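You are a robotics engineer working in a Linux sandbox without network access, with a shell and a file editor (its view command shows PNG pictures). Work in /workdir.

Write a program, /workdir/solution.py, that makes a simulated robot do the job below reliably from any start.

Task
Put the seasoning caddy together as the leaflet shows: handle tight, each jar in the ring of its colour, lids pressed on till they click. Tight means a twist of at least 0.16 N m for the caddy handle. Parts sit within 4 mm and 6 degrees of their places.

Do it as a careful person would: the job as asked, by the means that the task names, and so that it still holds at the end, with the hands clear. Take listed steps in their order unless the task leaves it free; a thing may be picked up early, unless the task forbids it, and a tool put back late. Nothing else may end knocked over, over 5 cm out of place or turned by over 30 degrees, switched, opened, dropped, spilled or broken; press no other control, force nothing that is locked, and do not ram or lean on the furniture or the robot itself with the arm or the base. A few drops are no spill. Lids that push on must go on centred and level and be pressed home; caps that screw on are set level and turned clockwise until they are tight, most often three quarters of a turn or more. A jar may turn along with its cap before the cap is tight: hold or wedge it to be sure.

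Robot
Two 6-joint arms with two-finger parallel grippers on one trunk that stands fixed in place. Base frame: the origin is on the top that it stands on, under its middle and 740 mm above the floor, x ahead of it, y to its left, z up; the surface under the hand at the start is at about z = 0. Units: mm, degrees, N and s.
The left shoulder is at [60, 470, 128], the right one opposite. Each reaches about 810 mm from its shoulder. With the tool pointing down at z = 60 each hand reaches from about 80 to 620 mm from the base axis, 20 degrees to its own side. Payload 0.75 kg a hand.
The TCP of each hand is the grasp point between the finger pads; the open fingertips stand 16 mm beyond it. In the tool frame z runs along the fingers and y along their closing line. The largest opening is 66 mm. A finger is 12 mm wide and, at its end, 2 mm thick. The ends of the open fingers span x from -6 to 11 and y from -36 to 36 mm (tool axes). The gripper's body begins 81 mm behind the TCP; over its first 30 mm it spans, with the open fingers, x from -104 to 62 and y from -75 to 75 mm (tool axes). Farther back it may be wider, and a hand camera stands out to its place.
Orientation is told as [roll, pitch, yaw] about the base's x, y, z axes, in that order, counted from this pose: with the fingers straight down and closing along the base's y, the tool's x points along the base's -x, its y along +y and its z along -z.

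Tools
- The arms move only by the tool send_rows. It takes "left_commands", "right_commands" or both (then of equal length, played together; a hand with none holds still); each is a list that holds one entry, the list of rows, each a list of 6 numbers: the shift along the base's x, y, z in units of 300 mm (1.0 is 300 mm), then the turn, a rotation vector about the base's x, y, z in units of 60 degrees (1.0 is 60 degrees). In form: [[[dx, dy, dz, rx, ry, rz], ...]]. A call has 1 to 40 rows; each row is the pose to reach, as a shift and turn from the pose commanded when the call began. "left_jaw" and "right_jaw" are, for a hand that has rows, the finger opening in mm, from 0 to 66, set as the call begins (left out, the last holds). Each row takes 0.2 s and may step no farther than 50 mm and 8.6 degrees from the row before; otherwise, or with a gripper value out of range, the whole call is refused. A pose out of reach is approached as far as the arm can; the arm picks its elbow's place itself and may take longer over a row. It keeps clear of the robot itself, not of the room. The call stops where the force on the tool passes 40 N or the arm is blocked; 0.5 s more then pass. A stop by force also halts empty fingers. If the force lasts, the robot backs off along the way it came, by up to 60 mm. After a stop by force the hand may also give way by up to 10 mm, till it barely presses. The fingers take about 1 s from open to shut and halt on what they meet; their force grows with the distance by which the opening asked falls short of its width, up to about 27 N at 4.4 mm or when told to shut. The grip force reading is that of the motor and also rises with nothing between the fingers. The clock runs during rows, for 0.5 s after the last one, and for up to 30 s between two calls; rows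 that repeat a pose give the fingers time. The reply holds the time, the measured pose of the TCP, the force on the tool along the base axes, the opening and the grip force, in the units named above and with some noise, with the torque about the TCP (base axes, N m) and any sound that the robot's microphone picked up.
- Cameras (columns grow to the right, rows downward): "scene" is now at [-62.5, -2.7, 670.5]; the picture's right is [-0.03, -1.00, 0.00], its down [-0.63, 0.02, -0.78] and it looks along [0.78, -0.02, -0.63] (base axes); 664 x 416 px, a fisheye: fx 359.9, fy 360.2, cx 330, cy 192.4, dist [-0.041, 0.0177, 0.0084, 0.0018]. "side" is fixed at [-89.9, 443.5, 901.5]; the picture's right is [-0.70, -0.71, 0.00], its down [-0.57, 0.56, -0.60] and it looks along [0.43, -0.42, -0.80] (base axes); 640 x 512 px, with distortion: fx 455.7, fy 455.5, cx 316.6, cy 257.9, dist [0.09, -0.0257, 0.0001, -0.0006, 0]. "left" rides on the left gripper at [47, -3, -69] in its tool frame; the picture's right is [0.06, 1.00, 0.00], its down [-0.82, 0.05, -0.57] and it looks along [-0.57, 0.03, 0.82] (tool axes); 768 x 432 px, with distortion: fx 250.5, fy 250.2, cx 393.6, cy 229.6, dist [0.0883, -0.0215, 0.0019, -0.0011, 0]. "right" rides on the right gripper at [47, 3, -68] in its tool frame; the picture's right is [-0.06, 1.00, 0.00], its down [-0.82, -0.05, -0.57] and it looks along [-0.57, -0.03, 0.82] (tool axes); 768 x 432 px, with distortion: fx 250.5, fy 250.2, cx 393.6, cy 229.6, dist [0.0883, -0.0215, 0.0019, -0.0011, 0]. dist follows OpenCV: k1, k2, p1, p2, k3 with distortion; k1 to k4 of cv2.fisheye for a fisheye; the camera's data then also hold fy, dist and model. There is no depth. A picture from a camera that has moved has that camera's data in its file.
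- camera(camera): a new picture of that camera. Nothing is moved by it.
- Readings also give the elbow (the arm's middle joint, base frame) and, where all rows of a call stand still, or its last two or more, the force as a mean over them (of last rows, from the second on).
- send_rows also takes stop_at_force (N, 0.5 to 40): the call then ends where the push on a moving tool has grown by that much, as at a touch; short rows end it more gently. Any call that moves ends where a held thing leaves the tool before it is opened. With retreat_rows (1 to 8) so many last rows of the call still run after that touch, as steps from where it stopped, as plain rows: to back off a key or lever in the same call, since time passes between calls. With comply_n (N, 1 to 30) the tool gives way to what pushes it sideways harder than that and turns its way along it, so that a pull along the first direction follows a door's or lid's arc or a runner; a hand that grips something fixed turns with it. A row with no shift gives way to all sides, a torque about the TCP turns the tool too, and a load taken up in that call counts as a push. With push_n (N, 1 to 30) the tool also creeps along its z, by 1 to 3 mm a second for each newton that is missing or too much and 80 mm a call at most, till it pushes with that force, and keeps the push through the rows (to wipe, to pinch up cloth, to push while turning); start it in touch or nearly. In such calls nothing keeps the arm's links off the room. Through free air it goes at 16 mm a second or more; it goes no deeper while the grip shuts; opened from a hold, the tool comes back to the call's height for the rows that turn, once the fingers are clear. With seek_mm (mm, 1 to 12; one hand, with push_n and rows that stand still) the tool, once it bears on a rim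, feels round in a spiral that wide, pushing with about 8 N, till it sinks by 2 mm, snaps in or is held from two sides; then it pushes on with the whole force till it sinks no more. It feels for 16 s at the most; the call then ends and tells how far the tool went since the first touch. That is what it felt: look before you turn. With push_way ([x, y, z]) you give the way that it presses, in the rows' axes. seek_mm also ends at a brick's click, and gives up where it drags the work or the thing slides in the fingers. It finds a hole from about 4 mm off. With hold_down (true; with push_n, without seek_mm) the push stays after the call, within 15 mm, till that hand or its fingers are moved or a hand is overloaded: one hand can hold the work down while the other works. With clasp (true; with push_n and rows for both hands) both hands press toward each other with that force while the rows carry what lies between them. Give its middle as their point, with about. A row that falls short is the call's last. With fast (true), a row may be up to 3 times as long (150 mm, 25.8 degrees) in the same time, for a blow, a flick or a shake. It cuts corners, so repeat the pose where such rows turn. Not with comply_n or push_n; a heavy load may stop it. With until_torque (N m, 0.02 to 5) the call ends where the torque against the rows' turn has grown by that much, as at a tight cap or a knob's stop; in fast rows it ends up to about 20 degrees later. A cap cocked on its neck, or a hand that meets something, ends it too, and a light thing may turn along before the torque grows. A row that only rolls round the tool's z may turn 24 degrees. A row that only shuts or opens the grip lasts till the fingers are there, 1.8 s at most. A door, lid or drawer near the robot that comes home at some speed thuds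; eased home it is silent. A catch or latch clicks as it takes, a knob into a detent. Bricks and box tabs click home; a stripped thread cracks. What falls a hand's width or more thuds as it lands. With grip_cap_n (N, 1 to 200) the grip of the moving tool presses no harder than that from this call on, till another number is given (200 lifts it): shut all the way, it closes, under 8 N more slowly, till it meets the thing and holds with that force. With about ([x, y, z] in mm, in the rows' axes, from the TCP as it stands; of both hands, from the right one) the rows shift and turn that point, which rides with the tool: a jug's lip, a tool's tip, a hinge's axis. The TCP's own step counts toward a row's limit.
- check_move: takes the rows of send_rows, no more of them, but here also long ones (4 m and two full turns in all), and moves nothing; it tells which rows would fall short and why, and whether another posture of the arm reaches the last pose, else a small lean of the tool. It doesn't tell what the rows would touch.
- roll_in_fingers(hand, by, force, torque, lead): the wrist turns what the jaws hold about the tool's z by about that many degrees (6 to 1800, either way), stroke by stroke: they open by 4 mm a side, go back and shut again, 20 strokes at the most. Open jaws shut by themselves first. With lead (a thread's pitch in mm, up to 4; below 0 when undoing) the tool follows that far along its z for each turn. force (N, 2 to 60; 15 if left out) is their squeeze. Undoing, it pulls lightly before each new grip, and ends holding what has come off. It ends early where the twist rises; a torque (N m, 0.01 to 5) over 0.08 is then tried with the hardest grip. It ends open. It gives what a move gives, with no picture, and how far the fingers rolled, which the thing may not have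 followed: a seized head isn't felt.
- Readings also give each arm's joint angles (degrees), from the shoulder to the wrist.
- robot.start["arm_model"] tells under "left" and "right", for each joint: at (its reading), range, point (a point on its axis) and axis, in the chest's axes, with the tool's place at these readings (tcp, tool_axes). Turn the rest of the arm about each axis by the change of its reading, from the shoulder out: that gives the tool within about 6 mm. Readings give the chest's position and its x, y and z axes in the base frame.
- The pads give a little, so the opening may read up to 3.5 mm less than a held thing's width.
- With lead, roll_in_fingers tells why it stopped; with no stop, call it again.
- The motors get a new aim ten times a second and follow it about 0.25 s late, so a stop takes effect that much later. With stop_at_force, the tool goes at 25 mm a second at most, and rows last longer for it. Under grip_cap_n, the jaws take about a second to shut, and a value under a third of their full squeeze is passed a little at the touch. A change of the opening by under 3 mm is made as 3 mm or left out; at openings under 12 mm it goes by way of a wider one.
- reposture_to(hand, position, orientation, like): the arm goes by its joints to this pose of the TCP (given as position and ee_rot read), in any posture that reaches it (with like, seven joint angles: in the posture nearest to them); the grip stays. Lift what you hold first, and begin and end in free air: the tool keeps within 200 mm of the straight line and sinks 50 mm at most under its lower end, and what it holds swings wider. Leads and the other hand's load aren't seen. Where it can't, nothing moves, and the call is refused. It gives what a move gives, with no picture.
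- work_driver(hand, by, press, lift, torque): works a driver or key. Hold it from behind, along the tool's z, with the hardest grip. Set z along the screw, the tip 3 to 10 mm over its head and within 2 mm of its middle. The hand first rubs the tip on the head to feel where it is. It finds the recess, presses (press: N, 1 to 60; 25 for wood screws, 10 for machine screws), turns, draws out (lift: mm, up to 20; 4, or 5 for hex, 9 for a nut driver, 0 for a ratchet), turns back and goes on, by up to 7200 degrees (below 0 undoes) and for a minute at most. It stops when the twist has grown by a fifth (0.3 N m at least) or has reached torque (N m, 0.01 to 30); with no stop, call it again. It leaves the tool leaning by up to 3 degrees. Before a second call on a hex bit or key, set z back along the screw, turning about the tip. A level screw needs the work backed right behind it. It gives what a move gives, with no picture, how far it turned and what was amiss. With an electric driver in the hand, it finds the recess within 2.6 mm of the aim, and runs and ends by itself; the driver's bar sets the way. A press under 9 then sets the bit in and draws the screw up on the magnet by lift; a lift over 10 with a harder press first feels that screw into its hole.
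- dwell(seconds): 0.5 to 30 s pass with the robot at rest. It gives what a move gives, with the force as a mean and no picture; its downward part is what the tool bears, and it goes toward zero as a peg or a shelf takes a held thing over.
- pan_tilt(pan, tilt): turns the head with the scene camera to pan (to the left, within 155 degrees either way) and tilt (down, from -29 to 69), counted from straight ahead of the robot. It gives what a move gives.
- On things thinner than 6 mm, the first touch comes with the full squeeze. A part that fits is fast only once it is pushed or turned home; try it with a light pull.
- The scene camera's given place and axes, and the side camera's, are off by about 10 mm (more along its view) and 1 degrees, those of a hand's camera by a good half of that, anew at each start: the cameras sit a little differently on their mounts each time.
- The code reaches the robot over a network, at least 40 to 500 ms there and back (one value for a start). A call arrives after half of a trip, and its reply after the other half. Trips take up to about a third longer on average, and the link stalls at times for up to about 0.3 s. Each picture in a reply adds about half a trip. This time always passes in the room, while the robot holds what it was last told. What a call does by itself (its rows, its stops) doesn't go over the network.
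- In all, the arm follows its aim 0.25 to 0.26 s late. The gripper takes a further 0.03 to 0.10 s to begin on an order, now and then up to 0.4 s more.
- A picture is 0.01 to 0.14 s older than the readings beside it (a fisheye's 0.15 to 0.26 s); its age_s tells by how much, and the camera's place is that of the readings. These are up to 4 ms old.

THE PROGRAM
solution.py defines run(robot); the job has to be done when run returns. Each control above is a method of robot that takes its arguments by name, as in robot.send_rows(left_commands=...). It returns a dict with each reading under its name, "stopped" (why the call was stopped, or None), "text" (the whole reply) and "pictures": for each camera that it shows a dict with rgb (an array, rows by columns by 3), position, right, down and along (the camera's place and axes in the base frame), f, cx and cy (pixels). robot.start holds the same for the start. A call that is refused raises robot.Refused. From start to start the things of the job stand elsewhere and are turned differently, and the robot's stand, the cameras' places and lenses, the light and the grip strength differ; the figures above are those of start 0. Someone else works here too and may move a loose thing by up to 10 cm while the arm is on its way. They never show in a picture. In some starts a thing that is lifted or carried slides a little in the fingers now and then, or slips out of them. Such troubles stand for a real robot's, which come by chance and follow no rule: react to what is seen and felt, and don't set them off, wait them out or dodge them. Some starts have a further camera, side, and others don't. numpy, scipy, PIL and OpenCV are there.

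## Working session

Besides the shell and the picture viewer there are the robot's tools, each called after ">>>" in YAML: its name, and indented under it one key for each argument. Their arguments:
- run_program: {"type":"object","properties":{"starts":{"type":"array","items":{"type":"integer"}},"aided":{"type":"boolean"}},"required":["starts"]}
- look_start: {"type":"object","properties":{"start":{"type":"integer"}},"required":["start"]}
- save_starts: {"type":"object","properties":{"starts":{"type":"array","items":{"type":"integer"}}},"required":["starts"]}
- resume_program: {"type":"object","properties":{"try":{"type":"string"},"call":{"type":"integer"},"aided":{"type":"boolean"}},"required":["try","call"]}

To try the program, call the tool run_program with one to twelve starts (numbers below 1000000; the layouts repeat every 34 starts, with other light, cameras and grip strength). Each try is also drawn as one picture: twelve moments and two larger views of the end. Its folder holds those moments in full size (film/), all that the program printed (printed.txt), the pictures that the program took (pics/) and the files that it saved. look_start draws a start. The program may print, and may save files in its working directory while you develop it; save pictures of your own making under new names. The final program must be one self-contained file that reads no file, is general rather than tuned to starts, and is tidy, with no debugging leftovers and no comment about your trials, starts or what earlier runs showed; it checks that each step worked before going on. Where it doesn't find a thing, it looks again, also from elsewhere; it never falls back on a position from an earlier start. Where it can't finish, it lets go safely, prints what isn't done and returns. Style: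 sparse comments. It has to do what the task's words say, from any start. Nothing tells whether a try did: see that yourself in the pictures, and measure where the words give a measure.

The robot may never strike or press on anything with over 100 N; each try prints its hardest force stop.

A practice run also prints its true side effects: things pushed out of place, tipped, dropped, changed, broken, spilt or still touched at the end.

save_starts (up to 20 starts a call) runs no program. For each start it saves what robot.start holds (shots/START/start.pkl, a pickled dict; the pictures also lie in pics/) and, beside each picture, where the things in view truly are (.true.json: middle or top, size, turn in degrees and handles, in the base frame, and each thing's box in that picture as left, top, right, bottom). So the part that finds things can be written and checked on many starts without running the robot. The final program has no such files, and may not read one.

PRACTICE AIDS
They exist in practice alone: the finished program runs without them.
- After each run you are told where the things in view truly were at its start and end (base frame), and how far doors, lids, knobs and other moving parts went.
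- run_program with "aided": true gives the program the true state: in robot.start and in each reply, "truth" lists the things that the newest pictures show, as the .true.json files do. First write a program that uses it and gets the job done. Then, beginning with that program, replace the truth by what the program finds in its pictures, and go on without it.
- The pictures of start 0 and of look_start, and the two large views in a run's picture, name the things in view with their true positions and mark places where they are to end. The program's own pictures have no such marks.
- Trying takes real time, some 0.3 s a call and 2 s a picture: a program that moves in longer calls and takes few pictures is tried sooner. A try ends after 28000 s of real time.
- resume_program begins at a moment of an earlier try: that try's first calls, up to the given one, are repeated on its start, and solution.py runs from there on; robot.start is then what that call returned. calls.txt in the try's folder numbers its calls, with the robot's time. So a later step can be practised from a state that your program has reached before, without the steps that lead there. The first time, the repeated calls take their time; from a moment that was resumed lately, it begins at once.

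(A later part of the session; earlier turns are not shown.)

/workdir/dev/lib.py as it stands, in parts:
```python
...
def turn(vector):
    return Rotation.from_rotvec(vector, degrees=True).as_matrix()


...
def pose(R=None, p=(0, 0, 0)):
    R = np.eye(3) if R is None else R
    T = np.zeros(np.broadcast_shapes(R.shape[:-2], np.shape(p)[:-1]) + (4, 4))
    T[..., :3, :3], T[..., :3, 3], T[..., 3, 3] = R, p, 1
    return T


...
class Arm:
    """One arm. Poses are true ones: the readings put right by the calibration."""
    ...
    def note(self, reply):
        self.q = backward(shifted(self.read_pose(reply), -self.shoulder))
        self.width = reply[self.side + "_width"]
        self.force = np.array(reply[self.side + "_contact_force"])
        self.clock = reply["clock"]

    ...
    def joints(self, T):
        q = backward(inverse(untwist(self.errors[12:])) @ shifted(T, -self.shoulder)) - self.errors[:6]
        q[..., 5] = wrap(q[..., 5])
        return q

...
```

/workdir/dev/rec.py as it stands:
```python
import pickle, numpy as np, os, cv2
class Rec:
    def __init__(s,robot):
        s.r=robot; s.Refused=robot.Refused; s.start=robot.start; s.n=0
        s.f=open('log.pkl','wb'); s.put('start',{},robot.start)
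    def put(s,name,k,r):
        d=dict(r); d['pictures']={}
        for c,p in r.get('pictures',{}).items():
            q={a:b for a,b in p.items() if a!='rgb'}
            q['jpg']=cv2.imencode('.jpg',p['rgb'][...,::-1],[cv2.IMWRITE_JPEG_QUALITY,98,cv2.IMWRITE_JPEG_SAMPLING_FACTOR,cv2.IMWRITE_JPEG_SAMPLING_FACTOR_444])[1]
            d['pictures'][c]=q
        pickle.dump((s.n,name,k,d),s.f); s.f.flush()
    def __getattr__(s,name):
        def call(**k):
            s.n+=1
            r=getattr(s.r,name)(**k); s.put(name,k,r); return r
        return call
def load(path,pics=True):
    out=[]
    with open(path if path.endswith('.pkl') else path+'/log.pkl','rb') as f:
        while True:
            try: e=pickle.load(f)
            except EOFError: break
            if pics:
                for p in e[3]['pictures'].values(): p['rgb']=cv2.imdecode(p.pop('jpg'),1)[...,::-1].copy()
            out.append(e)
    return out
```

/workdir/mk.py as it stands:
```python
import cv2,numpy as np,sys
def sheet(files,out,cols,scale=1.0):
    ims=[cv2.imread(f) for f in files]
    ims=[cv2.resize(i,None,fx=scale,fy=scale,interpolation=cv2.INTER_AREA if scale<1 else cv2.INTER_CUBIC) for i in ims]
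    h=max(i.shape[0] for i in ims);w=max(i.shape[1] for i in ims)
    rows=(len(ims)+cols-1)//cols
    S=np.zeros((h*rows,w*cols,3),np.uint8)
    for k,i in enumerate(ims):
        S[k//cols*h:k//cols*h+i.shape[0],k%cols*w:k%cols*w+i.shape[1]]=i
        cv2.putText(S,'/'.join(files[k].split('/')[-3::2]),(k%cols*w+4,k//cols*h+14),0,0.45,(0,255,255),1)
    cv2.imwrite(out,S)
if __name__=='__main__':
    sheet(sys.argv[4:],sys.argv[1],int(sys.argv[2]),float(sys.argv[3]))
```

>>> run_program:
  starts: [0,27,14]
  aided: true

```text
start 0: the program ran to its end; ended at 200 s after 179 calls; force stops 0; side effects: none; picture: runs/008_start0/film.png
truly, at the start (base frame, mm): caddy base middle [329.0, -18.0, 31.0], turned -103.0 degrees; brass spacer middle [136.0, 352.0, 13.0], turned -115.0 degrees; brass spacer middle [497.0, 208.0, 8.0], turned -92.0 degrees; brass spacer middle [501.0, 424.0, 8.0], turned -59.0 degrees; brass spacer middle [450.0, 368.0, 23.0], turned 4.0 degrees; jar holder plate middle [352.0, 246.0, 23.0], turned -93.0 degrees; chilli flake jar middle [340.0, -192.0, 43.0], turned -90.0 degrees; seasoning spoon middle [420.0, -210.0, 65.0], turned -90.0 degrees; sugar jar middle [327.0, -273.0, 43.0], turned 36.0 degrees; seasoning spoon middle [420.0, -280.0, 65.0], turned -90.0 degrees; peanut jar middle [340.0, -356.0, 43.0], turned -90.0 degrees; seasoning spoon middle [420.0, -350.0, 65.0], turned -90.0 degrees; green chilli jar middle [504.0, -393.0, 33.0], turned 79.0 degrees; seasoning spoon middle [420.0, -420.0, 65.0], turned -90.0 degrees; caddy handle middle [554.0, 398.0, 12.0], turned 71.0 degrees; jar lid middle [149.0, -112.0, 13.0], turned 25.0 degrees
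truly, at the end (base frame, mm): caddy base middle [329.0, -18.0, 31.0], turned -103.0 degrees; brass spacer middle [136.0, 352.0, 13.0], turned -115.0 degrees; brass spacer middle [497.0, 208.0, 8.0], turned -92.0 degrees; brass spacer middle [501.0, 424.0, 8.0], turned -59.0 degrees; brass spacer middle [450.0, 368.0, 23.0], turned 4.0 degrees; jar holder plate middle [352.0, 246.0, 23.0], turned -93.0 degrees; chilli flake jar middle [340.0, -192.0, 43.0], turned -90.0 degrees; seasoning spoon middle [420.0, -210.0, 65.0], turned -90.0 degrees; sugar jar middle [327.0, -273.0, 43.0], turned 36.0 degrees; seasoning spoon middle [420.0, -280.0, 65.0], turned -90.0 degrees; peanut jar middle [340.0, -356.0, 43.0], turned -90.0 degrees; seasoning spoon middle [420.0, -350.0, 65.0], turned -90.0 degrees; green chilli jar middle [504.0, -393.0, 33.0], turned 79.0 degrees; seasoning spoon middle [420.0, -420.0, 65.0], turned -90.0 degrees; caddy handle middle [554.0, 398.0, 12.0], turned 71.0 degrees; jar lid middle [149.0, -112.0, 13.0], turned 25.0 degrees

start 27: the program ran to its end; ended at 235 s after 184 calls; force stops 0; side effects: none; picture: runs/008_start27/film.png
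truly, at the start (base frame, mm): caddy base middle [304.0, -16.0, 31.0], turned -81.0 degrees; brass spacer middle [167.0, 387.0, 8.0], turned 92.0 degrees; brass spacer middle [484.0, 167.0, 13.0], turned 76.0 degrees; brass spacer middle [453.0, 84.0, 13.0], turned 74.0 degrees; brass spacer middle [436.0, 254.0, 23.0], turned -137.0 degrees; jar holder plate middle [300.0, 250.0, 23.0], turned 7.0 degrees; chilli flake jar middle [340.0, -192.0, 43.0], turned -90.0 degrees; seasoning spoon middle [420.0, -210.0, 65.0], turned -90.0 degrees; sugar jar middle [340.0, -274.0, 43.0], turned -90.0 degrees; seasoning spoon middle [420.0, -280.0, 65.0], turned -90.0 degrees; peanut jar middle [340.0, -356.0, 43.0], turned -90.0 degrees; seasoning spoon middle [420.0, -350.0, 65.0], turned -90.0 degrees; green chilli jar middle [371.0, -470.0, 43.0], turned 179.0 degrees; seasoning spoon middle [420.0, -420.0, 65.0], turned -90.0 degrees; caddy handle middle [454.0, 347.0, 19.0], turned 21.0 degrees; jar lid middle [215.0, -196.0, 23.0], turned -171.0 degrees
truly, at the end (base frame, mm): caddy base middle [304.0, -16.0, 31.0], turned -81.0 degrees; brass spacer middle [167.0, 387.0, 8.0], turned 92.0 degrees; brass spacer middle [484.0, 167.0, 13.0], turned 76.0 degrees; brass spacer middle [453.0, 84.0, 13.0], turned 74.0 degrees; brass spacer middle [436.0, 254.0, 23.0], turned -137.0 degrees; jar holder plate middle [300.0, 250.0, 23.0], turned 7.0 degrees; chilli flake jar middle [340.0, -192.0, 43.0], turned -90.0 degrees; seasoning spoon middle [420.0, -210.0, 65.0], turned -90.0 degrees; sugar jar middle [340.0, -274.0, 43.0], turned -90.0 degrees; seasoning spoon middle [420.0, -280.0, 65.0], turned -90.0 degrees; peanut jar middle [340.0, -356.0, 43.0], turned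 -90.0 degrees; seasoning spoon middle [420.0, -350.0, 65.0], turned -90.0 degrees; green chilli jar middle [371.0, -470.0, 43.0], turned 179.0 degrees; seasoning spoon middle [420.0, -420.0, 65.0], turned -90.0 degrees; caddy handle middle [454.0, 347.0, 19.0], turned 21.0 degrees; jar lid middle [215.0, -196.0, 23.0], turned -171.0 degrees

start 14: the program ran to its end; ended at 234 s after 188 calls; force stops 0; side effects: none; picture: runs/008_start14/film.png
truly, at the start (base frame, mm): caddy base middle [300.0, -30.0, 31.0], turned -90.0 degrees; brass spacer middle [136.0, 339.0, 13.0], turned 171.0 degrees; brass spacer middle [478.0, 318.0, 13.0], turned -171.0 degrees; brass spacer middle [174.0, 440.0, 13.0], turned 58.0 degrees; brass spacer middle [462.0, 118.0, 13.0], turned 88.0 degrees; jar holder plate middle [308.0, 205.0, 23.0], turned -95.0 degrees; chilli flake jar middle [361.0, -197.0, 43.0], turned -72.0 degrees; seasoning spoon middle [420.0, -210.0, 65.0], turned -90.0 degrees; sugar jar middle [340.0, -274.0, 43.0], turned -90.0 degrees; seasoning spoon middle [420.0, -280.0, 65.0], turned -90.0 degrees; peanut jar middle [292.0, -358.0, 43.0], turned 105.0 degrees; seasoning spoon middle [420.0, -350.0, 65.0], turned -90.0 degrees; green chilli jar middle [517.0, -344.0, 33.0], turned -140.0 degrees; seasoning spoon middle [420.0, -420.0, 65.0], turned -90.0 degrees; caddy handle middle [332.0, 435.0, 12.0], turned -87.0 degrees; jar lid middle [246.0, -170.0, 23.0], turned 180.0 degrees
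truly, at the end (base frame, mm): caddy base middle [300.0, -30.0, 31.0], turned -90.0 degrees; brass spacer middle [136.0, 339.0, 13.0], turned 171.0 degrees; brass spacer middle [478.0, 318.0, 13.0], turned -171.0 degrees; brass spacer middle [174.0, 440.0, 13.0], turned 58.0 degrees; brass spacer middle [462.0, 118.0, 13.0], turned 88.0 degrees; jar holder plate middle [308.0, 205.0, 23.0], turned -95.0 degrees; chilli flake jar middle [361.0, -197.0, 43.0], turned -72.0 degrees; seasoning spoon middle [420.0, -210.0, 65.0], turned -90.0 degrees; sugar jar middle [340.0, -274.0, 43.0], turned -90.0 degrees; seasoning spoon middle [420.0, -280.0, 65.0], turned -90.0 degrees; peanut jar middle [292.0, -358.0, 43.0], turned 105.0 degrees; seasoning spoon middle [420.0, -350.0, 65.0], turned -90.0 degrees; green chilli jar middle [517.0, -344.0, 33.0], turned -140.0 degrees; seasoning spoon middle [420.0, -420.0, 65.0], turned -90.0 degrees; caddy handle middle [332.0, 435.0, 12.0], turned -87.0 degrees; jar lid middle [246.0, -170.0, 23.0], turned 180.0 degrees
```

```bash
cd /workdir; ls -l --time-style=full-iso runs/008_start*/{log.pkl,solution.py} | cut -c30-; grep -c go runs/008_start*/out.txt; grep -v '^go' runs/008_start0/out.txt; grep -h -v 'None \[\]' runs/008_start*/out.txt | grep go | cut -c1-250; grep go runs/008_start0/out.txt | head -12
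```

```text
3753 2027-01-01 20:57:01.320833094 +0000 runs/008_start0/log.pkl
4541 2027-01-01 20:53:01.288137815 +0000 runs/008_start0/solution.py
0946 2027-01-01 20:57:33.776834463 +0000 runs/008_start14/log.pkl
4541 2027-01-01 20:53:01.710507348 +0000 runs/008_start14/solution.py
9729 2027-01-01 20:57:32.020834389 +0000 runs/008_start27/log.pkl
4541 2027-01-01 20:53:00.937350605 +0000 runs/008_start27/solution.py
runs/008_start0/out.txt:58
runs/008_start14/out.txt:63
runs/008_start27/out.txt:59
settle [-1.46  0.47  0.02] 5 down [-0.97 -0.8   1.3 ]
settle [-1.02 -1.28 -1.19] 5 down [1.35 1.33 0.5 ]
settle [-0.01 -0.11  0.08] 3 down [-0.97 -0.77 -1.  ]
settle [-0.15  0.1  -1.2 ] 3 down [-0.45 -0.57  1.2 ]
settle [-0.42  1.65 -0.73] 5 down [ 0.83  0.73 -0.3 ]
settle [ 0.56 -0.3  -0.  ] 5 down [ 0.25 -0.15  1.3 ]
settle [-0.24  0.1  -1.08] 3 down [-0.93 -1.03 -1.2 ]
settle [-0.11 -0.17 -0.16] 2 down [0.45 1.53 1.6 ]
settle [-0.88 -0.97 -0.07] 5 down [-1.35 -0.57  0.3 ]
settle [ 0.28 -0.02  0.55] 5 down [0.33 0.05 0.8 ]
settle [1.22 1.04 0.34] 5 down [0.78 0.53 1.6 ]
settle [0.6  0.47 0.66] 5 down [-0.47 -1.37  1.3 ]
go [ 0.5  1.6 39.4] None ["left hand out of reach, approached as far as the arm can: row 14 (row 14: the arm would meet the robot's body; short by 26.0 mm and 0.0 degrees)"]
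go [  9.9 -13.4  42.1] None ["left hand out of reach, approached as far as the arm can: row 1 (row 1: the arm would meet the robot's body; short by 2.0 mm and 7.0 degrees)"]
go [10.2 14.9 41.2] None ["left hand out of reach, approached as far as the arm can: row 1 (row 1: the arm would meet the robot's body; short by 4.0 mm and 5.0 degrees)"]
go [ 0.   2.4 30.3] None ["left hand out of reach, approached as far as the arm can: row 14 (row 14: the arm would meet the robot's body; short by 16.0 mm and 0.0 degrees)"]
go [  8.8 -11.8  31.1] None ["left hand out of reach, approached as far as the arm can: row 1 (row 1: the arm would meet the robot's body; short by 1.0 mm and 6.0 degrees)"]
go [-0.6  0.3 45.5] None ["left hand out of reach, approached as far as the arm can: row 15 (row 15: the arm would meet the robot's body; short by 32.0 mm and 0.0 degrees)"]
go [  7.9 -14.2  46.7] None ["left hand out of reach, approached as far as the arm can: row 1 (row 1: the arm would meet the robot's body; short by 2.0 mm and 5.0 degrees)"]
go [ 3.   6.9 20.8] None ["left hand out of reach, approached as far as the arm can: row 10 (row 10: the arm would meet the robot's body; short by 4.0 mm and 4.0 degrees)"]
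go [-2.3  0.3  5.7] None []
go [-2.   1.9  2. ] None []
go [ 0.7 -0.   1.7] None []
go [-1.  -0.7 -0.9] None []
go [ 0.3 -0.1  1.8] None []
go [ 0.3  1.5 -0.7] None []
go [-1.   0.1  0.8] None []
go [-0.3 -0.5 -0.3] None []
go [ 0.2 -0.5 -0.3] None []
go [-0.   1.3  0.8] None []
go [-1.8 -1.6  2.9] None []
go [ 1.8  3.2 -8.2] None []
```

```bash
cd /workdir; cat > dev/t6.py <<'E'
import sys; sys.path.insert(0,'dev')
from lib import *; from rec import load
np.set_printoptions(suppress=True,linewidth=200,precision=2)
L=load('runs/008_start0',False)
class R: start=L[0][3]
a=Arm(R,'right'); C=a.tool; last=None
for n,name,k,r in L[1:]:
    if 'right_commands' in k:
        x=np.array(k['right_commands'][0][-1]); C2=pose(turn(x[3:]*60)@C[:3,:3],C[:3,3]+x[:3]*300); q=a.q; a.note(r)
        if 118<n<140: print(n,len(k['right_commands'][0]),'dcmd',a.joints(C2)-a.joints(C),'dact',a.q-q,'gap',a.joints(C2)-a.q)
        C=C2
E
python3 dev/t6.py; python3 mk.py view/a.png 3 0.85 $(ls runs/008_start0/pics/*_left.png | tail -5) $(ls runs/008_start0/pics/*_scene.png | tail -1)
```

```text
119 4 dcmd [-0.    1.    2.76  0.   -2.98  0.  ] dact [ 0.06  0.18  2.44 -0.11 -2.82 -0.  ] gap [ 0.04  0.87 -0.29 -0.02 -0.04  0.25]
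120 1 dcmd [-0.    0.57 -5.03  0.63  3.59 -0.71] dact [-0.06  0.55 -3.58  0.41  2.83 -0.15] gap [ 0.1   0.89 -1.74  0.2   0.72 -0.3 ]
121 1 dcmd [ 0.3   0.01 -0.45  0.08  0.52  0.6 ] dact [ 0.21  0.16 -0.8   0.04  0.92  0.3 ] gap [ 0.19  0.74 -1.39  0.23  0.32 -0.  ]
122 1 dcmd [-0.15 -0.39  0.48 -0.5   0.05  0.29] dact [ 0.04 -0.03  0.   -0.22 -0.01  0.07] gap [-0.    0.38 -0.91 -0.04  0.38  0.22]
123 1 dcmd [ 0.04 -0.03  0.   -0.11  0.05 -0.  ] dact [-0.03 -0.03  0.04  0.06 -0.09 -0.04] gap [ 0.07  0.37 -0.94 -0.21  0.52  0.26]
124 1 dcmd [-0.03 -0.03  0.04 -0.1   0.09 -0.  ] dact [-0.01  0.03 -0.02 -0.44  0.41 -0.05] gap [ 0.05  0.31 -0.89  0.13  0.2   0.31]
125 4 dcmd [-0.    0.99  2.79  0.   -2.98  0.02] dact [-0.02  0.56  2.2  -0.03 -2.9   0.01] gap [ 0.07  0.75 -0.3   0.16  0.12  0.32]
126 1 dcmd [ 0.7  -2.37 -2.77  0.87  2.93  0.32] dact [ 0.45 -1.01 -2.04  0.91  2.84  0.4 ] gap [ 0.31 -0.61 -1.02  0.12  0.2   0.23]
127 1 dcmd [-0.31  0.54  0.49 -0.54  0.24  0.03] dact [ 0.06 -0.14  0.09 -0.28  0.1   0.09] gap [-0.05  0.06 -0.62 -0.14  0.35  0.18]
128 1 dcmd [ 0.06 -0.14  0.08 -0.12 -0.   -0.  ] dact [-0.03  0.03 -0.04 -0.2   0.11 -0.1 ] gap [ 0.03 -0.1  -0.5  -0.06  0.23  0.28]
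129 1 dcmd [-0.03  0.03 -0.04  0.29 -0.17  0.  ] dact [0. 0. 0. 0. 0. 0.] gap [ 0.   -0.07 -0.53  0.23  0.06  0.29]
130 1 dcmd [ 0.    0.    0.    0.13 -0.05  0.  ] dact [ 0.04  0.04 -0.09  0.22  0.09  0.11] gap [-0.04 -0.11 -0.44  0.14 -0.07  0.17]
131 4 dcmd [ 0.    0.97  2.76  0.   -2.75 -0.01] dact [-0.02  0.19  2.39 -0.05 -2.86 -0.01] gap [-0.02  0.67 -0.07  0.18  0.03  0.18]
132 1 dcmd [-1.36 -1.45 -2.4   0.11  1.95 -1.67] dact [-1.1  -0.03 -1.41  0.24  1.62 -1.23] gap [-0.28 -0.75 -1.06  0.06  0.36 -0.26]
133 1 dcmd [ 0.   -0.34 -0.01 -0.25  0.09  0.65] dact [ 0.04 -0.56 -0.17 -0.36  0.22  0.29] gap [-0.31 -0.53 -0.89  0.17  0.23  0.1 ]
134 1 dcmd [-0.    1.29  0.98  0.24 -0.24 -0.6 ] dact [-0.03  0.    0.25  0.14 -0.27 -0.05] gap [-0.29  0.76 -0.16  0.28  0.27 -0.45]
135 4 dcmd [ 0.    0.44  2.39  0.   -2.89 -0.01] dact [ 0.01  0.34  2.68  0.02 -2.88  0.01] gap [-0.29  0.86 -0.45  0.26  0.25 -0.46]
136 1 dcmd [ 0.94  1.44 -4.13 -0.    2.11  0.74] dact [ 0.32  1.27 -2.76  0.02  1.63  0.02] gap [ 0.32  1.03 -1.82  0.23  0.74  0.26]
137 1 dcmd [-0.31 -0.55  0.49  0.08 -0.48  0.  ] dact [-0.    0.01 -0.23  0.04 -0.   -0.11] gap [ 0.01  0.47 -1.1   0.27  0.26  0.37]
138 4 dcmd [-0.    1.03  2.5   0.   -2.72 -0.01] dact [-0.04  0.76  1.56  0.22 -2.28  0.42] gap [ 0.05  0.74 -0.16  0.05 -0.18 -0.06]
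139 1 dcmd [ 0.78 -3.08  0.28 -0.28  2.11  0.69] dact [ 0.67 -2.03  0.42 -0.23  1.57  0.32] gap [ 0.16 -0.31 -0.3  -0.01  0.36  0.31]
```

View /workdir/view/a.png

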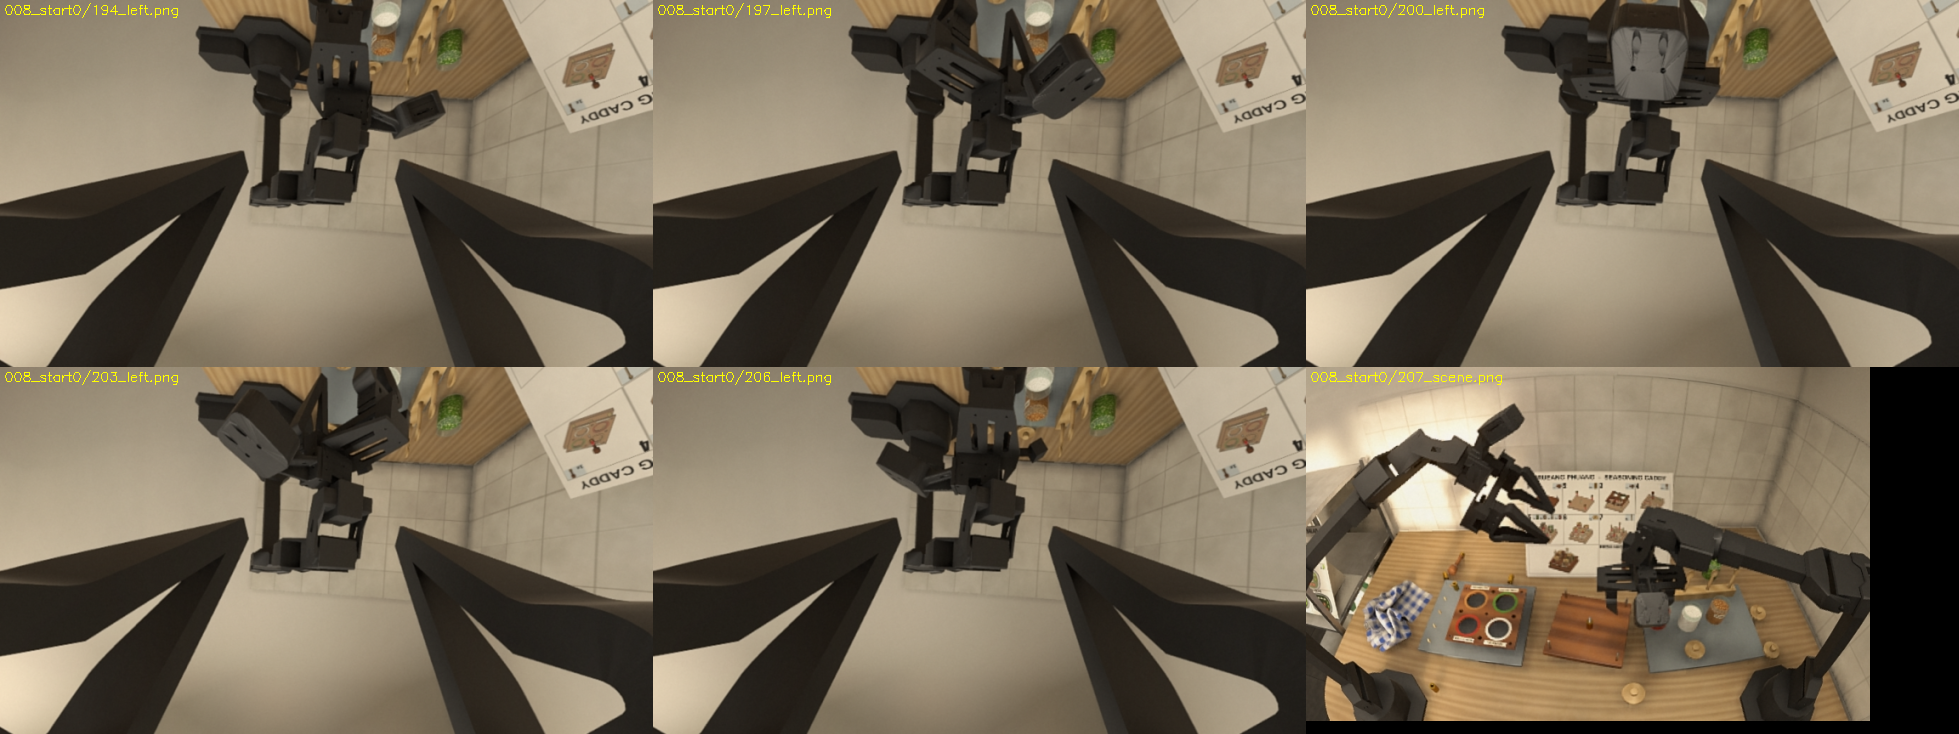

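```bash
cd /workdir && ls && wc -l src/* dev/*.py && cat src/a_geom.py
```

```text
build.py
dev
mk.py
pics
runs
shots
solution.py
src
start0
view
  110 src/a_geom.py
  189 src/b_arm.py
    7 src/c_view.py
   89 dev/geo.py
  306 dev/lib.py
   19 dev/plot.py
   27 dev/rec.py
   21 dev/t1.py
   23 dev/t2.py
   35 dev/t3.py
   28 dev/t4.py
   15 dev/t5.py
   11 dev/t6.py
   39 dev/x1.py
  919 total
"""Assembles the seasoning caddy: spacers, plate, handle, jars, lids, spoons. Units: mm, degrees."""
import itertools

import cv2
import numpy as np
from scipy.spatial.transform import Rotation

UP = np.array([0.0, 0.0, 1.0])
DOWNWARD = np.diag([-1.0, 1.0, -1.0])
CORNERS = np.array([(1, 1), (-1, 1), (-1, -1), (1, -1)], float)


class Retry(Exception):
    """A step went wrong in a way that a fresh look may mend."""


class GiveUp(Exception):
    """The job can't be finished."""


# ---------------------------------------------------------------- geometry

def norm(v, axis=-1):
    return np.sqrt(np.sum(np.square(v), axis=axis))


def unit(v):
    v = np.asarray(v, float)
    return v / (norm(v)[..., None] + 1e-12)


def wrap(angle, period=360.0):
    return (angle + period / 2) % period - period / 2


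def turn(vector):
    return Rotation.from_rotvec(vector, degrees=True).as_matrix()


def spin(axis, angle):
    """Rotation matrices about one coordinate axis."""
    angle = np.radians(angle)
    R = np.zeros(np.shape(angle) + (3, 3))
    i, j = (axis + 1) % 3, (axis + 2) % 3
    R[..., axis, axis] = 1
    R[..., i, i] = R[..., j, j] = np.cos(angle)
    R[..., j, i] = np.sin(angle)
    R[..., i, j] = -np.sin(angle)
    return R


def swing(a, b):
    """The shortest rotation vector that takes direction a to b."""
    axis = np.cross(a, b)
    if norm(axis) < 1e-9 and np.dot(a, b) < 0:
        return 180 * unit(np.cross(a, [0.6, 0.8, 0.0]))
    return unit(axis) * np.degrees(np.arctan2(norm(axis), np.dot(a, b)))


def pose(R=None, p=(0, 0, 0)):
    R = np.eye(3) if R is None else R
    T = np.zeros(np.broadcast_shapes(R.shape[:-2], np.shape(p)[:-1]) + (4, 4))
    T[..., :3, :3], T[..., :3, 3], T[..., 3, 3] = R, p, 1
    return T


def flat(x, y, z=0.0, yaw=0.0):
    return pose(spin(2, yaw), (x, y, z))


def inverse(T):
    R = np.swapaxes(T[..., :3, :3], -1, -2)
    return pose(R, -(R @ T[..., :3, 3:])[..., 0])


def carry(T, points):
    return np.asarray(points, float) @ np.swapaxes(T[..., :3, :3], -1, -2) + (
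        T[:3, 3] if T.ndim == 2 else T[..., None, :3, 3])


def shifted(T, shift):
    return pose(T[..., :3, :3], T[..., :3, 3] + shift)


def twist(T):
    return np.concatenate([T[..., :3, 3], Rotation.from_matrix(T[..., :3, :3]).as_rotvec(degrees=True)], -1)


def untwist(x):
    x = np.asarray(x, float)
    return pose(turn(x[..., 3:]), x[..., :3])


def yaw_of(T):
    return np.degrees(np.arctan2(T[..., 1, 0] - T[..., 0, 1], T[..., 0, 0] + T[..., 1, 1]))


def bearing(v):
    return np.degrees(np.arctan2(v[..., 1], v[..., 0]))


def lean_of(T):
    return np.degrees(np.arccos(np.clip(T[..., 2, 2], -1, 1)))


def tool_turn(yaw, pitch=0.0, roll=0.0):
    """Fingers down; a positive pitch lowers the camera's side of the hand."""
    return spin(2, yaw) @ spin(1, -np.asarray(pitch, float)) @ spin(0, roll) @ DOWNWARD
```

```bash
cd /workdir && cat src/b_arm.py src/c_view.py build.py dev/rec.py
```

```text
# ---------------------------------------------------------------- arms

ELBOW_SET, UPPER_RISE, FOREARM, WRIST_TO_TCP = 59.55, 300.0, 300.0, 199.8
JOINT_LOW = np.array([-170.0, -100, 24, -100, 14, -167])
JOINT_HIGH = np.array([170.0, 67, 174, 100, 122, 167])
JOINT_PLAY = np.array([0.31, 0.55, 0.48, 0.12, 0.12, 0.3])


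def forward(q):
    """The tool's pose from the shoulder for joint angles q."""
    q = np.asarray(q, float)
    upper = spin(2, q[..., 0]) @ spin(1, q[..., 1])
    fore = upper @ spin(1, q[..., 2])
    R = fore @ spin(2, q[..., 3]) @ spin(1, q[..., 4]) @ spin(2, q[..., 5])
    return pose(R, upper @ [ELBOW_SET, 0, UPPER_RISE] + fore[..., 2] * FOREARM + R[..., 2] * WRIST_TO_TCP)


def backward(T):
    """Joint angles for poses from the shoulder; the elbow's is negative beyond reach."""
    wrist = T[..., :3, 3] - T[..., :3, 2] * WRIST_TO_TCP
    out, high = norm(wrist[..., :2]), wrist[..., 2]
    upper, bent = np.hypot(ELBOW_SET, UPPER_RISE), np.arctan2(ELBOW_SET, UPPER_RISE)
    cosine = (out ** 2 + high ** 2 - upper ** 2 - FOREARM ** 2) / (2 * upper * FOREARM)
    fold = np.arccos(np.clip(cosine, -1, 1))
    lift = np.arctan2(out, high) - np.arctan2(FOREARM * np.sin(fold), upper + FOREARM * np.cos(fold)) - bent
    q0, q1, q2 = bearing(wrist), np.degrees(lift), np.degrees(fold + bent)
    W = np.swapaxes(spin(2, q0) @ spin(1, q1 + q2), -1, -2) @ T[..., :3, :3]
    q5 = np.degrees(np.arctan2(W[..., 2, 1], -W[..., 2, 0]))
    return np.stack([q0, q1, q2 - 500 * np.maximum(cosine - 1, 0), bearing(W[..., :3, 2]), lean_of(W), q5], -1)


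def straight(A, B, step=20.0, angle=6.0):
    """Poses along a straight line, without the first."""
    shift, rotation = B[:3, 3] - A[:3, 3], twist(B @ inverse(A))[3:]
    n = int(max(norm(shift) / step, norm(rotation) / angle)) + 1
    t = np.arange(1, n + 1)[:, None] / n
    return pose(turn(t * rotation) @ A[:3, :3], A[:3, 3] + t * shift)


class Arm:
    """One arm. Poses are true ones: the readings put right by the calibration."""

    SPREAD = np.array([1.0, 0.6, 0.6, 2.5, 2.5, 3.5, 3.0, 3.0, 4.0, 0.6, 0.6, 0.6,
                       0.4, 0.4, 0.4, 0.1, 0.1, 0.1])

    def __init__(self, robot, side):
        self.robot, self.side = robot, side
        start = robot.start
        self.shoulder = np.add(start["arm_model"][side]["point"][1], start["chest position"])
        self.errors = np.zeros(18)  # joint offsets, camera mount, shoulder mount
        self.gap = np.zeros(6)  # where each joint's aim lies within its friction band
        self.note(start)
        self.lens = inverse(self.read_pose(start)) @ camera_pose(start["pictures"][side])
        self.jaw = self.width
        self.load = None

    def read_pose(self, reply):
        R = Rotation.from_euler("xyz", reply[self.side + "_ee_rot"], degrees=True).as_matrix()
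        return pose(R @ DOWNWARD, reply[self.side + "_position"])

    def note(self, reply):
        self.q = backward(shifted(self.read_pose(reply), -self.shoulder))
        self.width = reply[self.side + "_width"]
        self.force = np.array(reply[self.side + "_contact_force"])
        self.clock = reply["clock"]

    def tool_at(self, q, errors=None):
        errors = self.errors if errors is None else errors
        return shifted(untwist(errors[12:]) @ forward(q + errors[:6]), self.shoulder)

    def mount(self, errors=None):
        errors = self.errors if errors is None else errors
        return pose(turn(errors[9:12]) @ self.lens[:3, :3], self.lens[:3, 3] + errors[6:9])

    @property
    def tool(self):
        return self.tool_at(self.q)

    def joints(self, T):
        q = backward(inverse(untwist(self.errors[12:])) @ shifted(T, -self.shoulder)) - self.errors[:6]
        q[..., 5] = wrap(q[..., 5])
        return q

    def slack(self, T):
        """How many degrees the tightest joint has to spare at these poses."""
        q = self.joints(T)
        return np.minimum(q - JOINT_LOW, JOINT_HIGH - q).min(-1)

    def route(self, A, B, pace=1.0):
        """Poses round the shoulder from A to B that keep a level load level and don't overturn the wrist."""
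        tip = swing(B[2, :3], A[2, :3])
        yaw = yaw_of(B[:3, :3] @ (A[:3, :3] @ turn(tip)).T)
        a, b = A[:3, 3] - self.shoulder, B[:3, 3] - self.shoulder
        sweep = wrap(bearing(b) - bearing(a))
        roll = self.joints(B)[5] - self.joints(A)[5]
        yaw += 360 * round((sweep - roll - yaw) / 360)
        length = np.hypot(norm(b - a), 0.3 * np.radians(sweep) * max(norm(a), norm(b)))
        n = int(max(length / 42, np.hypot(yaw, norm(tip)) / 7.6) / pace) + 1
        t = np.arange(1, n + 1) / n
        out = norm(a[:2]) + t * (norm(b[:2]) - norm(a[:2]))
        way = np.radians(bearing(a) + t * sweep)
        places = np.c_[out * np.cos(way), out * np.sin(way), a[2] + t * (b[2] - a[2])] + self.shoulder
        path = pose(spin(2, t * yaw) @ A[:3, :3] @ turn(t[:, None] * tip), places)
        for _ in range(30):
            far = self.slack(path[:-1]) < -2
            if not far.any():
                break
            path[:-1][far, :2, 3] -= 5 * np.c_[np.cos(way), np.sin(way)][:-1][far]
        return path

    def rows_for(self, joints):
        """Rows through these joint angles, each joint aimed ahead by its friction band."""
        gap, last, aims = self.gap.copy(), self.q, [self.q + self.gap]
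        for q in joints:
            moves = np.abs(q - last) > 0.03
            gap = np.where(moves, np.sign(q - last) * JOINT_PLAY, gap)
            last = np.where(moves, q, last)
            step = twist(forward(last + gap) @ inverse(forward(aims[-1])))
            shift = norm(forward(last + gap)[:3, 3] - forward(aims[-1])[:3, 3])
            parts = int(max(shift / 48, norm(step[3:]) / 8.3)) + 1
            aims += list(np.linspace(aims[-1], last + gap, parts + 1)[1:])
        return np.array(aims)

    def send(self, aims, jaw=None, **options):
        T = forward(aims)
        rows = np.c_[(T[1:, :3, 3] - T[0, :3, 3]) / 300, twist(T[1:] @ inverse(T[0]))[:, 3:] / 60]
        options[self.side + "_commands"] = [rows.round(6).tolist()]
        if jaw is not None:
            self.jaw = options[self.side + "_jaw"] = float(np.clip(jaw, 0, 66))
        before = self.q
        reply = self.robot.send_rows(**options)
        self.note(reply)
        lag = aims[-1] - self.q
        moved = np.abs(self.q - before) > 0.4
        heading = np.sign(aims[-1] - aims[max(len(aims) - 3, 0)])
        self.gap = np.where(moved & (heading != 0), heading * JOINT_PLAY, np.clip(lag, -JOINT_PLAY, JOINT_PLAY))
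        if reply["stopped"]:
            self.gap = np.zeros(6)
        return reply

    def follow(self, path, jaw=None, hold=0, **options):
        joints = self.joints(np.reshape(path, (-1, 4, 4)))
        if np.minimum(joints - JOINT_LOW, JOINT_HIGH - joints).min() < -6:
            raise Retry("a pose is out of reach")
        aims = self.rows_for(joints)
        aims = np.vstack([aims] + [aims[-1]] * hold)
        while len(aims) > 41:
            reply = self.send(aims[:41], jaw, **options)
            if reply["stopped"]:
                return reply
            aims, jaw = aims[40:], None
        return self.send(aims, jaw, **options)

    def line(self, T, step=20.0, **options):
        return self.follow(straight(self.tool, T, step), **options)

    def stay(self, rows=1, **options):
        gap = self.gap
        reply = self.send(np.tile(self.q + gap, (rows + 1, 1)), **options)
        self.gap = gap
        return reply

    def settle(self, T, point=(0, 0, 0), within=0.5, height=1.5, tries=5):
        """Brings a point of the tool to where it is at pose T; the wrist makes up the last millimetres."""
        goal = carry(T, point)
        for _ in range(tries):
            miss = goal - carry(self.tool, point)
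            askew = norm(twist(T @ inverse(self.tool))[3:])
            if abs(miss[2]) > height or norm(miss[:2]) > max(within, 3.0) or askew > 1.5:
                self.follow(T)
            elif norm(miss[:2]) > within:
                self.nudge(miss, point)
            else:
                break
        return goal - carry(self.tool, point)

    def nudge(self, miss, point):
        here = self.tool
        moved = self.tool_at(self.q + 0.1 * np.eye(6))
        J = np.r_[(carry(moved, [point])[:, 0] - carry(here, point)).T, twist(moved @ inverse(here))[:, 3:].T] / 0.1
        weight = np.array([1, 1, 0.3, 0.05, 0.05, 1.0])
        free = [3, 4, 5] if abs(here[2, 2]) > 0.9 else [0, 2, 3, 4, 5]
        step = np.zeros(6)
        step[free] = np.linalg.lstsq(J[:, free] * weight[:, None], np.r_[miss, 0, 0, 0] * weight, rcond=None)[0]
        aims = self.rows_for([self.q + step])
        aims[1:] -= np.where(step == 0, self.gap, 0)
        return self.send(aims)


# ---------------------------------------------------------------- pictures

def camera_pose(picture):
    R = Rotation.from_matrix(np.c_[picture["right"], picture["down"], picture["along"]]).as_matrix()
    return pose(R, picture["position"])


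import glob,sys
src=''.join(open(f).read() for f in sorted(glob.glob('/workdir/src/[a-z]_*.py')))
open('/workdir/dev/lib.py','w').write(src)
if len(sys.argv)>1:
    if sys.argv[1]!='final': src+='\n\nimport sys; sys.path.insert(0,"/workdir/dev")\nfrom rec import Rec\n'+open(sys.argv[1]).read()
    open('/workdir/solution.py','w').write(src.rstrip()+'\n')
import pickle, numpy as np, os, cv2
class Rec:
    def __init__(s,robot):
        s.r=robot; s.Refused=robot.Refused; s.start=robot.start; s.n=0
        s.f=open('log.pkl','wb'); s.put('start',{},robot.start)
    def put(s,name,k,r):
        d=dict(r); d['pictures']={}
        for c,p in r.get('pictures',{}).items():
            q={a:b for a,b in p.items() if a!='rgb'}
            q['jpg']=cv2.imencode('.jpg',p['rgb'][...,::-1],[cv2.IMWRITE_JPEG_QUALITY,98,cv2.IMWRITE_JPEG_SAMPLING_FACTOR,cv2.IMWRITE_JPEG_SAMPLING_FACTOR_444])[1]
            d['pictures'][c]=q
        pickle.dump((s.n,name,k,d),s.f); s.f.flush()
    def __getattr__(s,name):
        def call(**k):
            s.n+=1
            r=getattr(s.r,name)(**k); s.put(name,k,r); return r
        return call
def load(path,pics=True):
    out=[]
    with open(path if path.endswith('.pkl') else path+'/log.pkl','rb') as f:
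        while True:
            try: e=pickle.load(f)
            except EOFError: break
            if pics:
                for p in e[3]['pictures'].values(): p['rgb']=cv2.imdecode(p.pop('jpg'),1)[...,::-1].copy()
            out.append(e)
    return out
```

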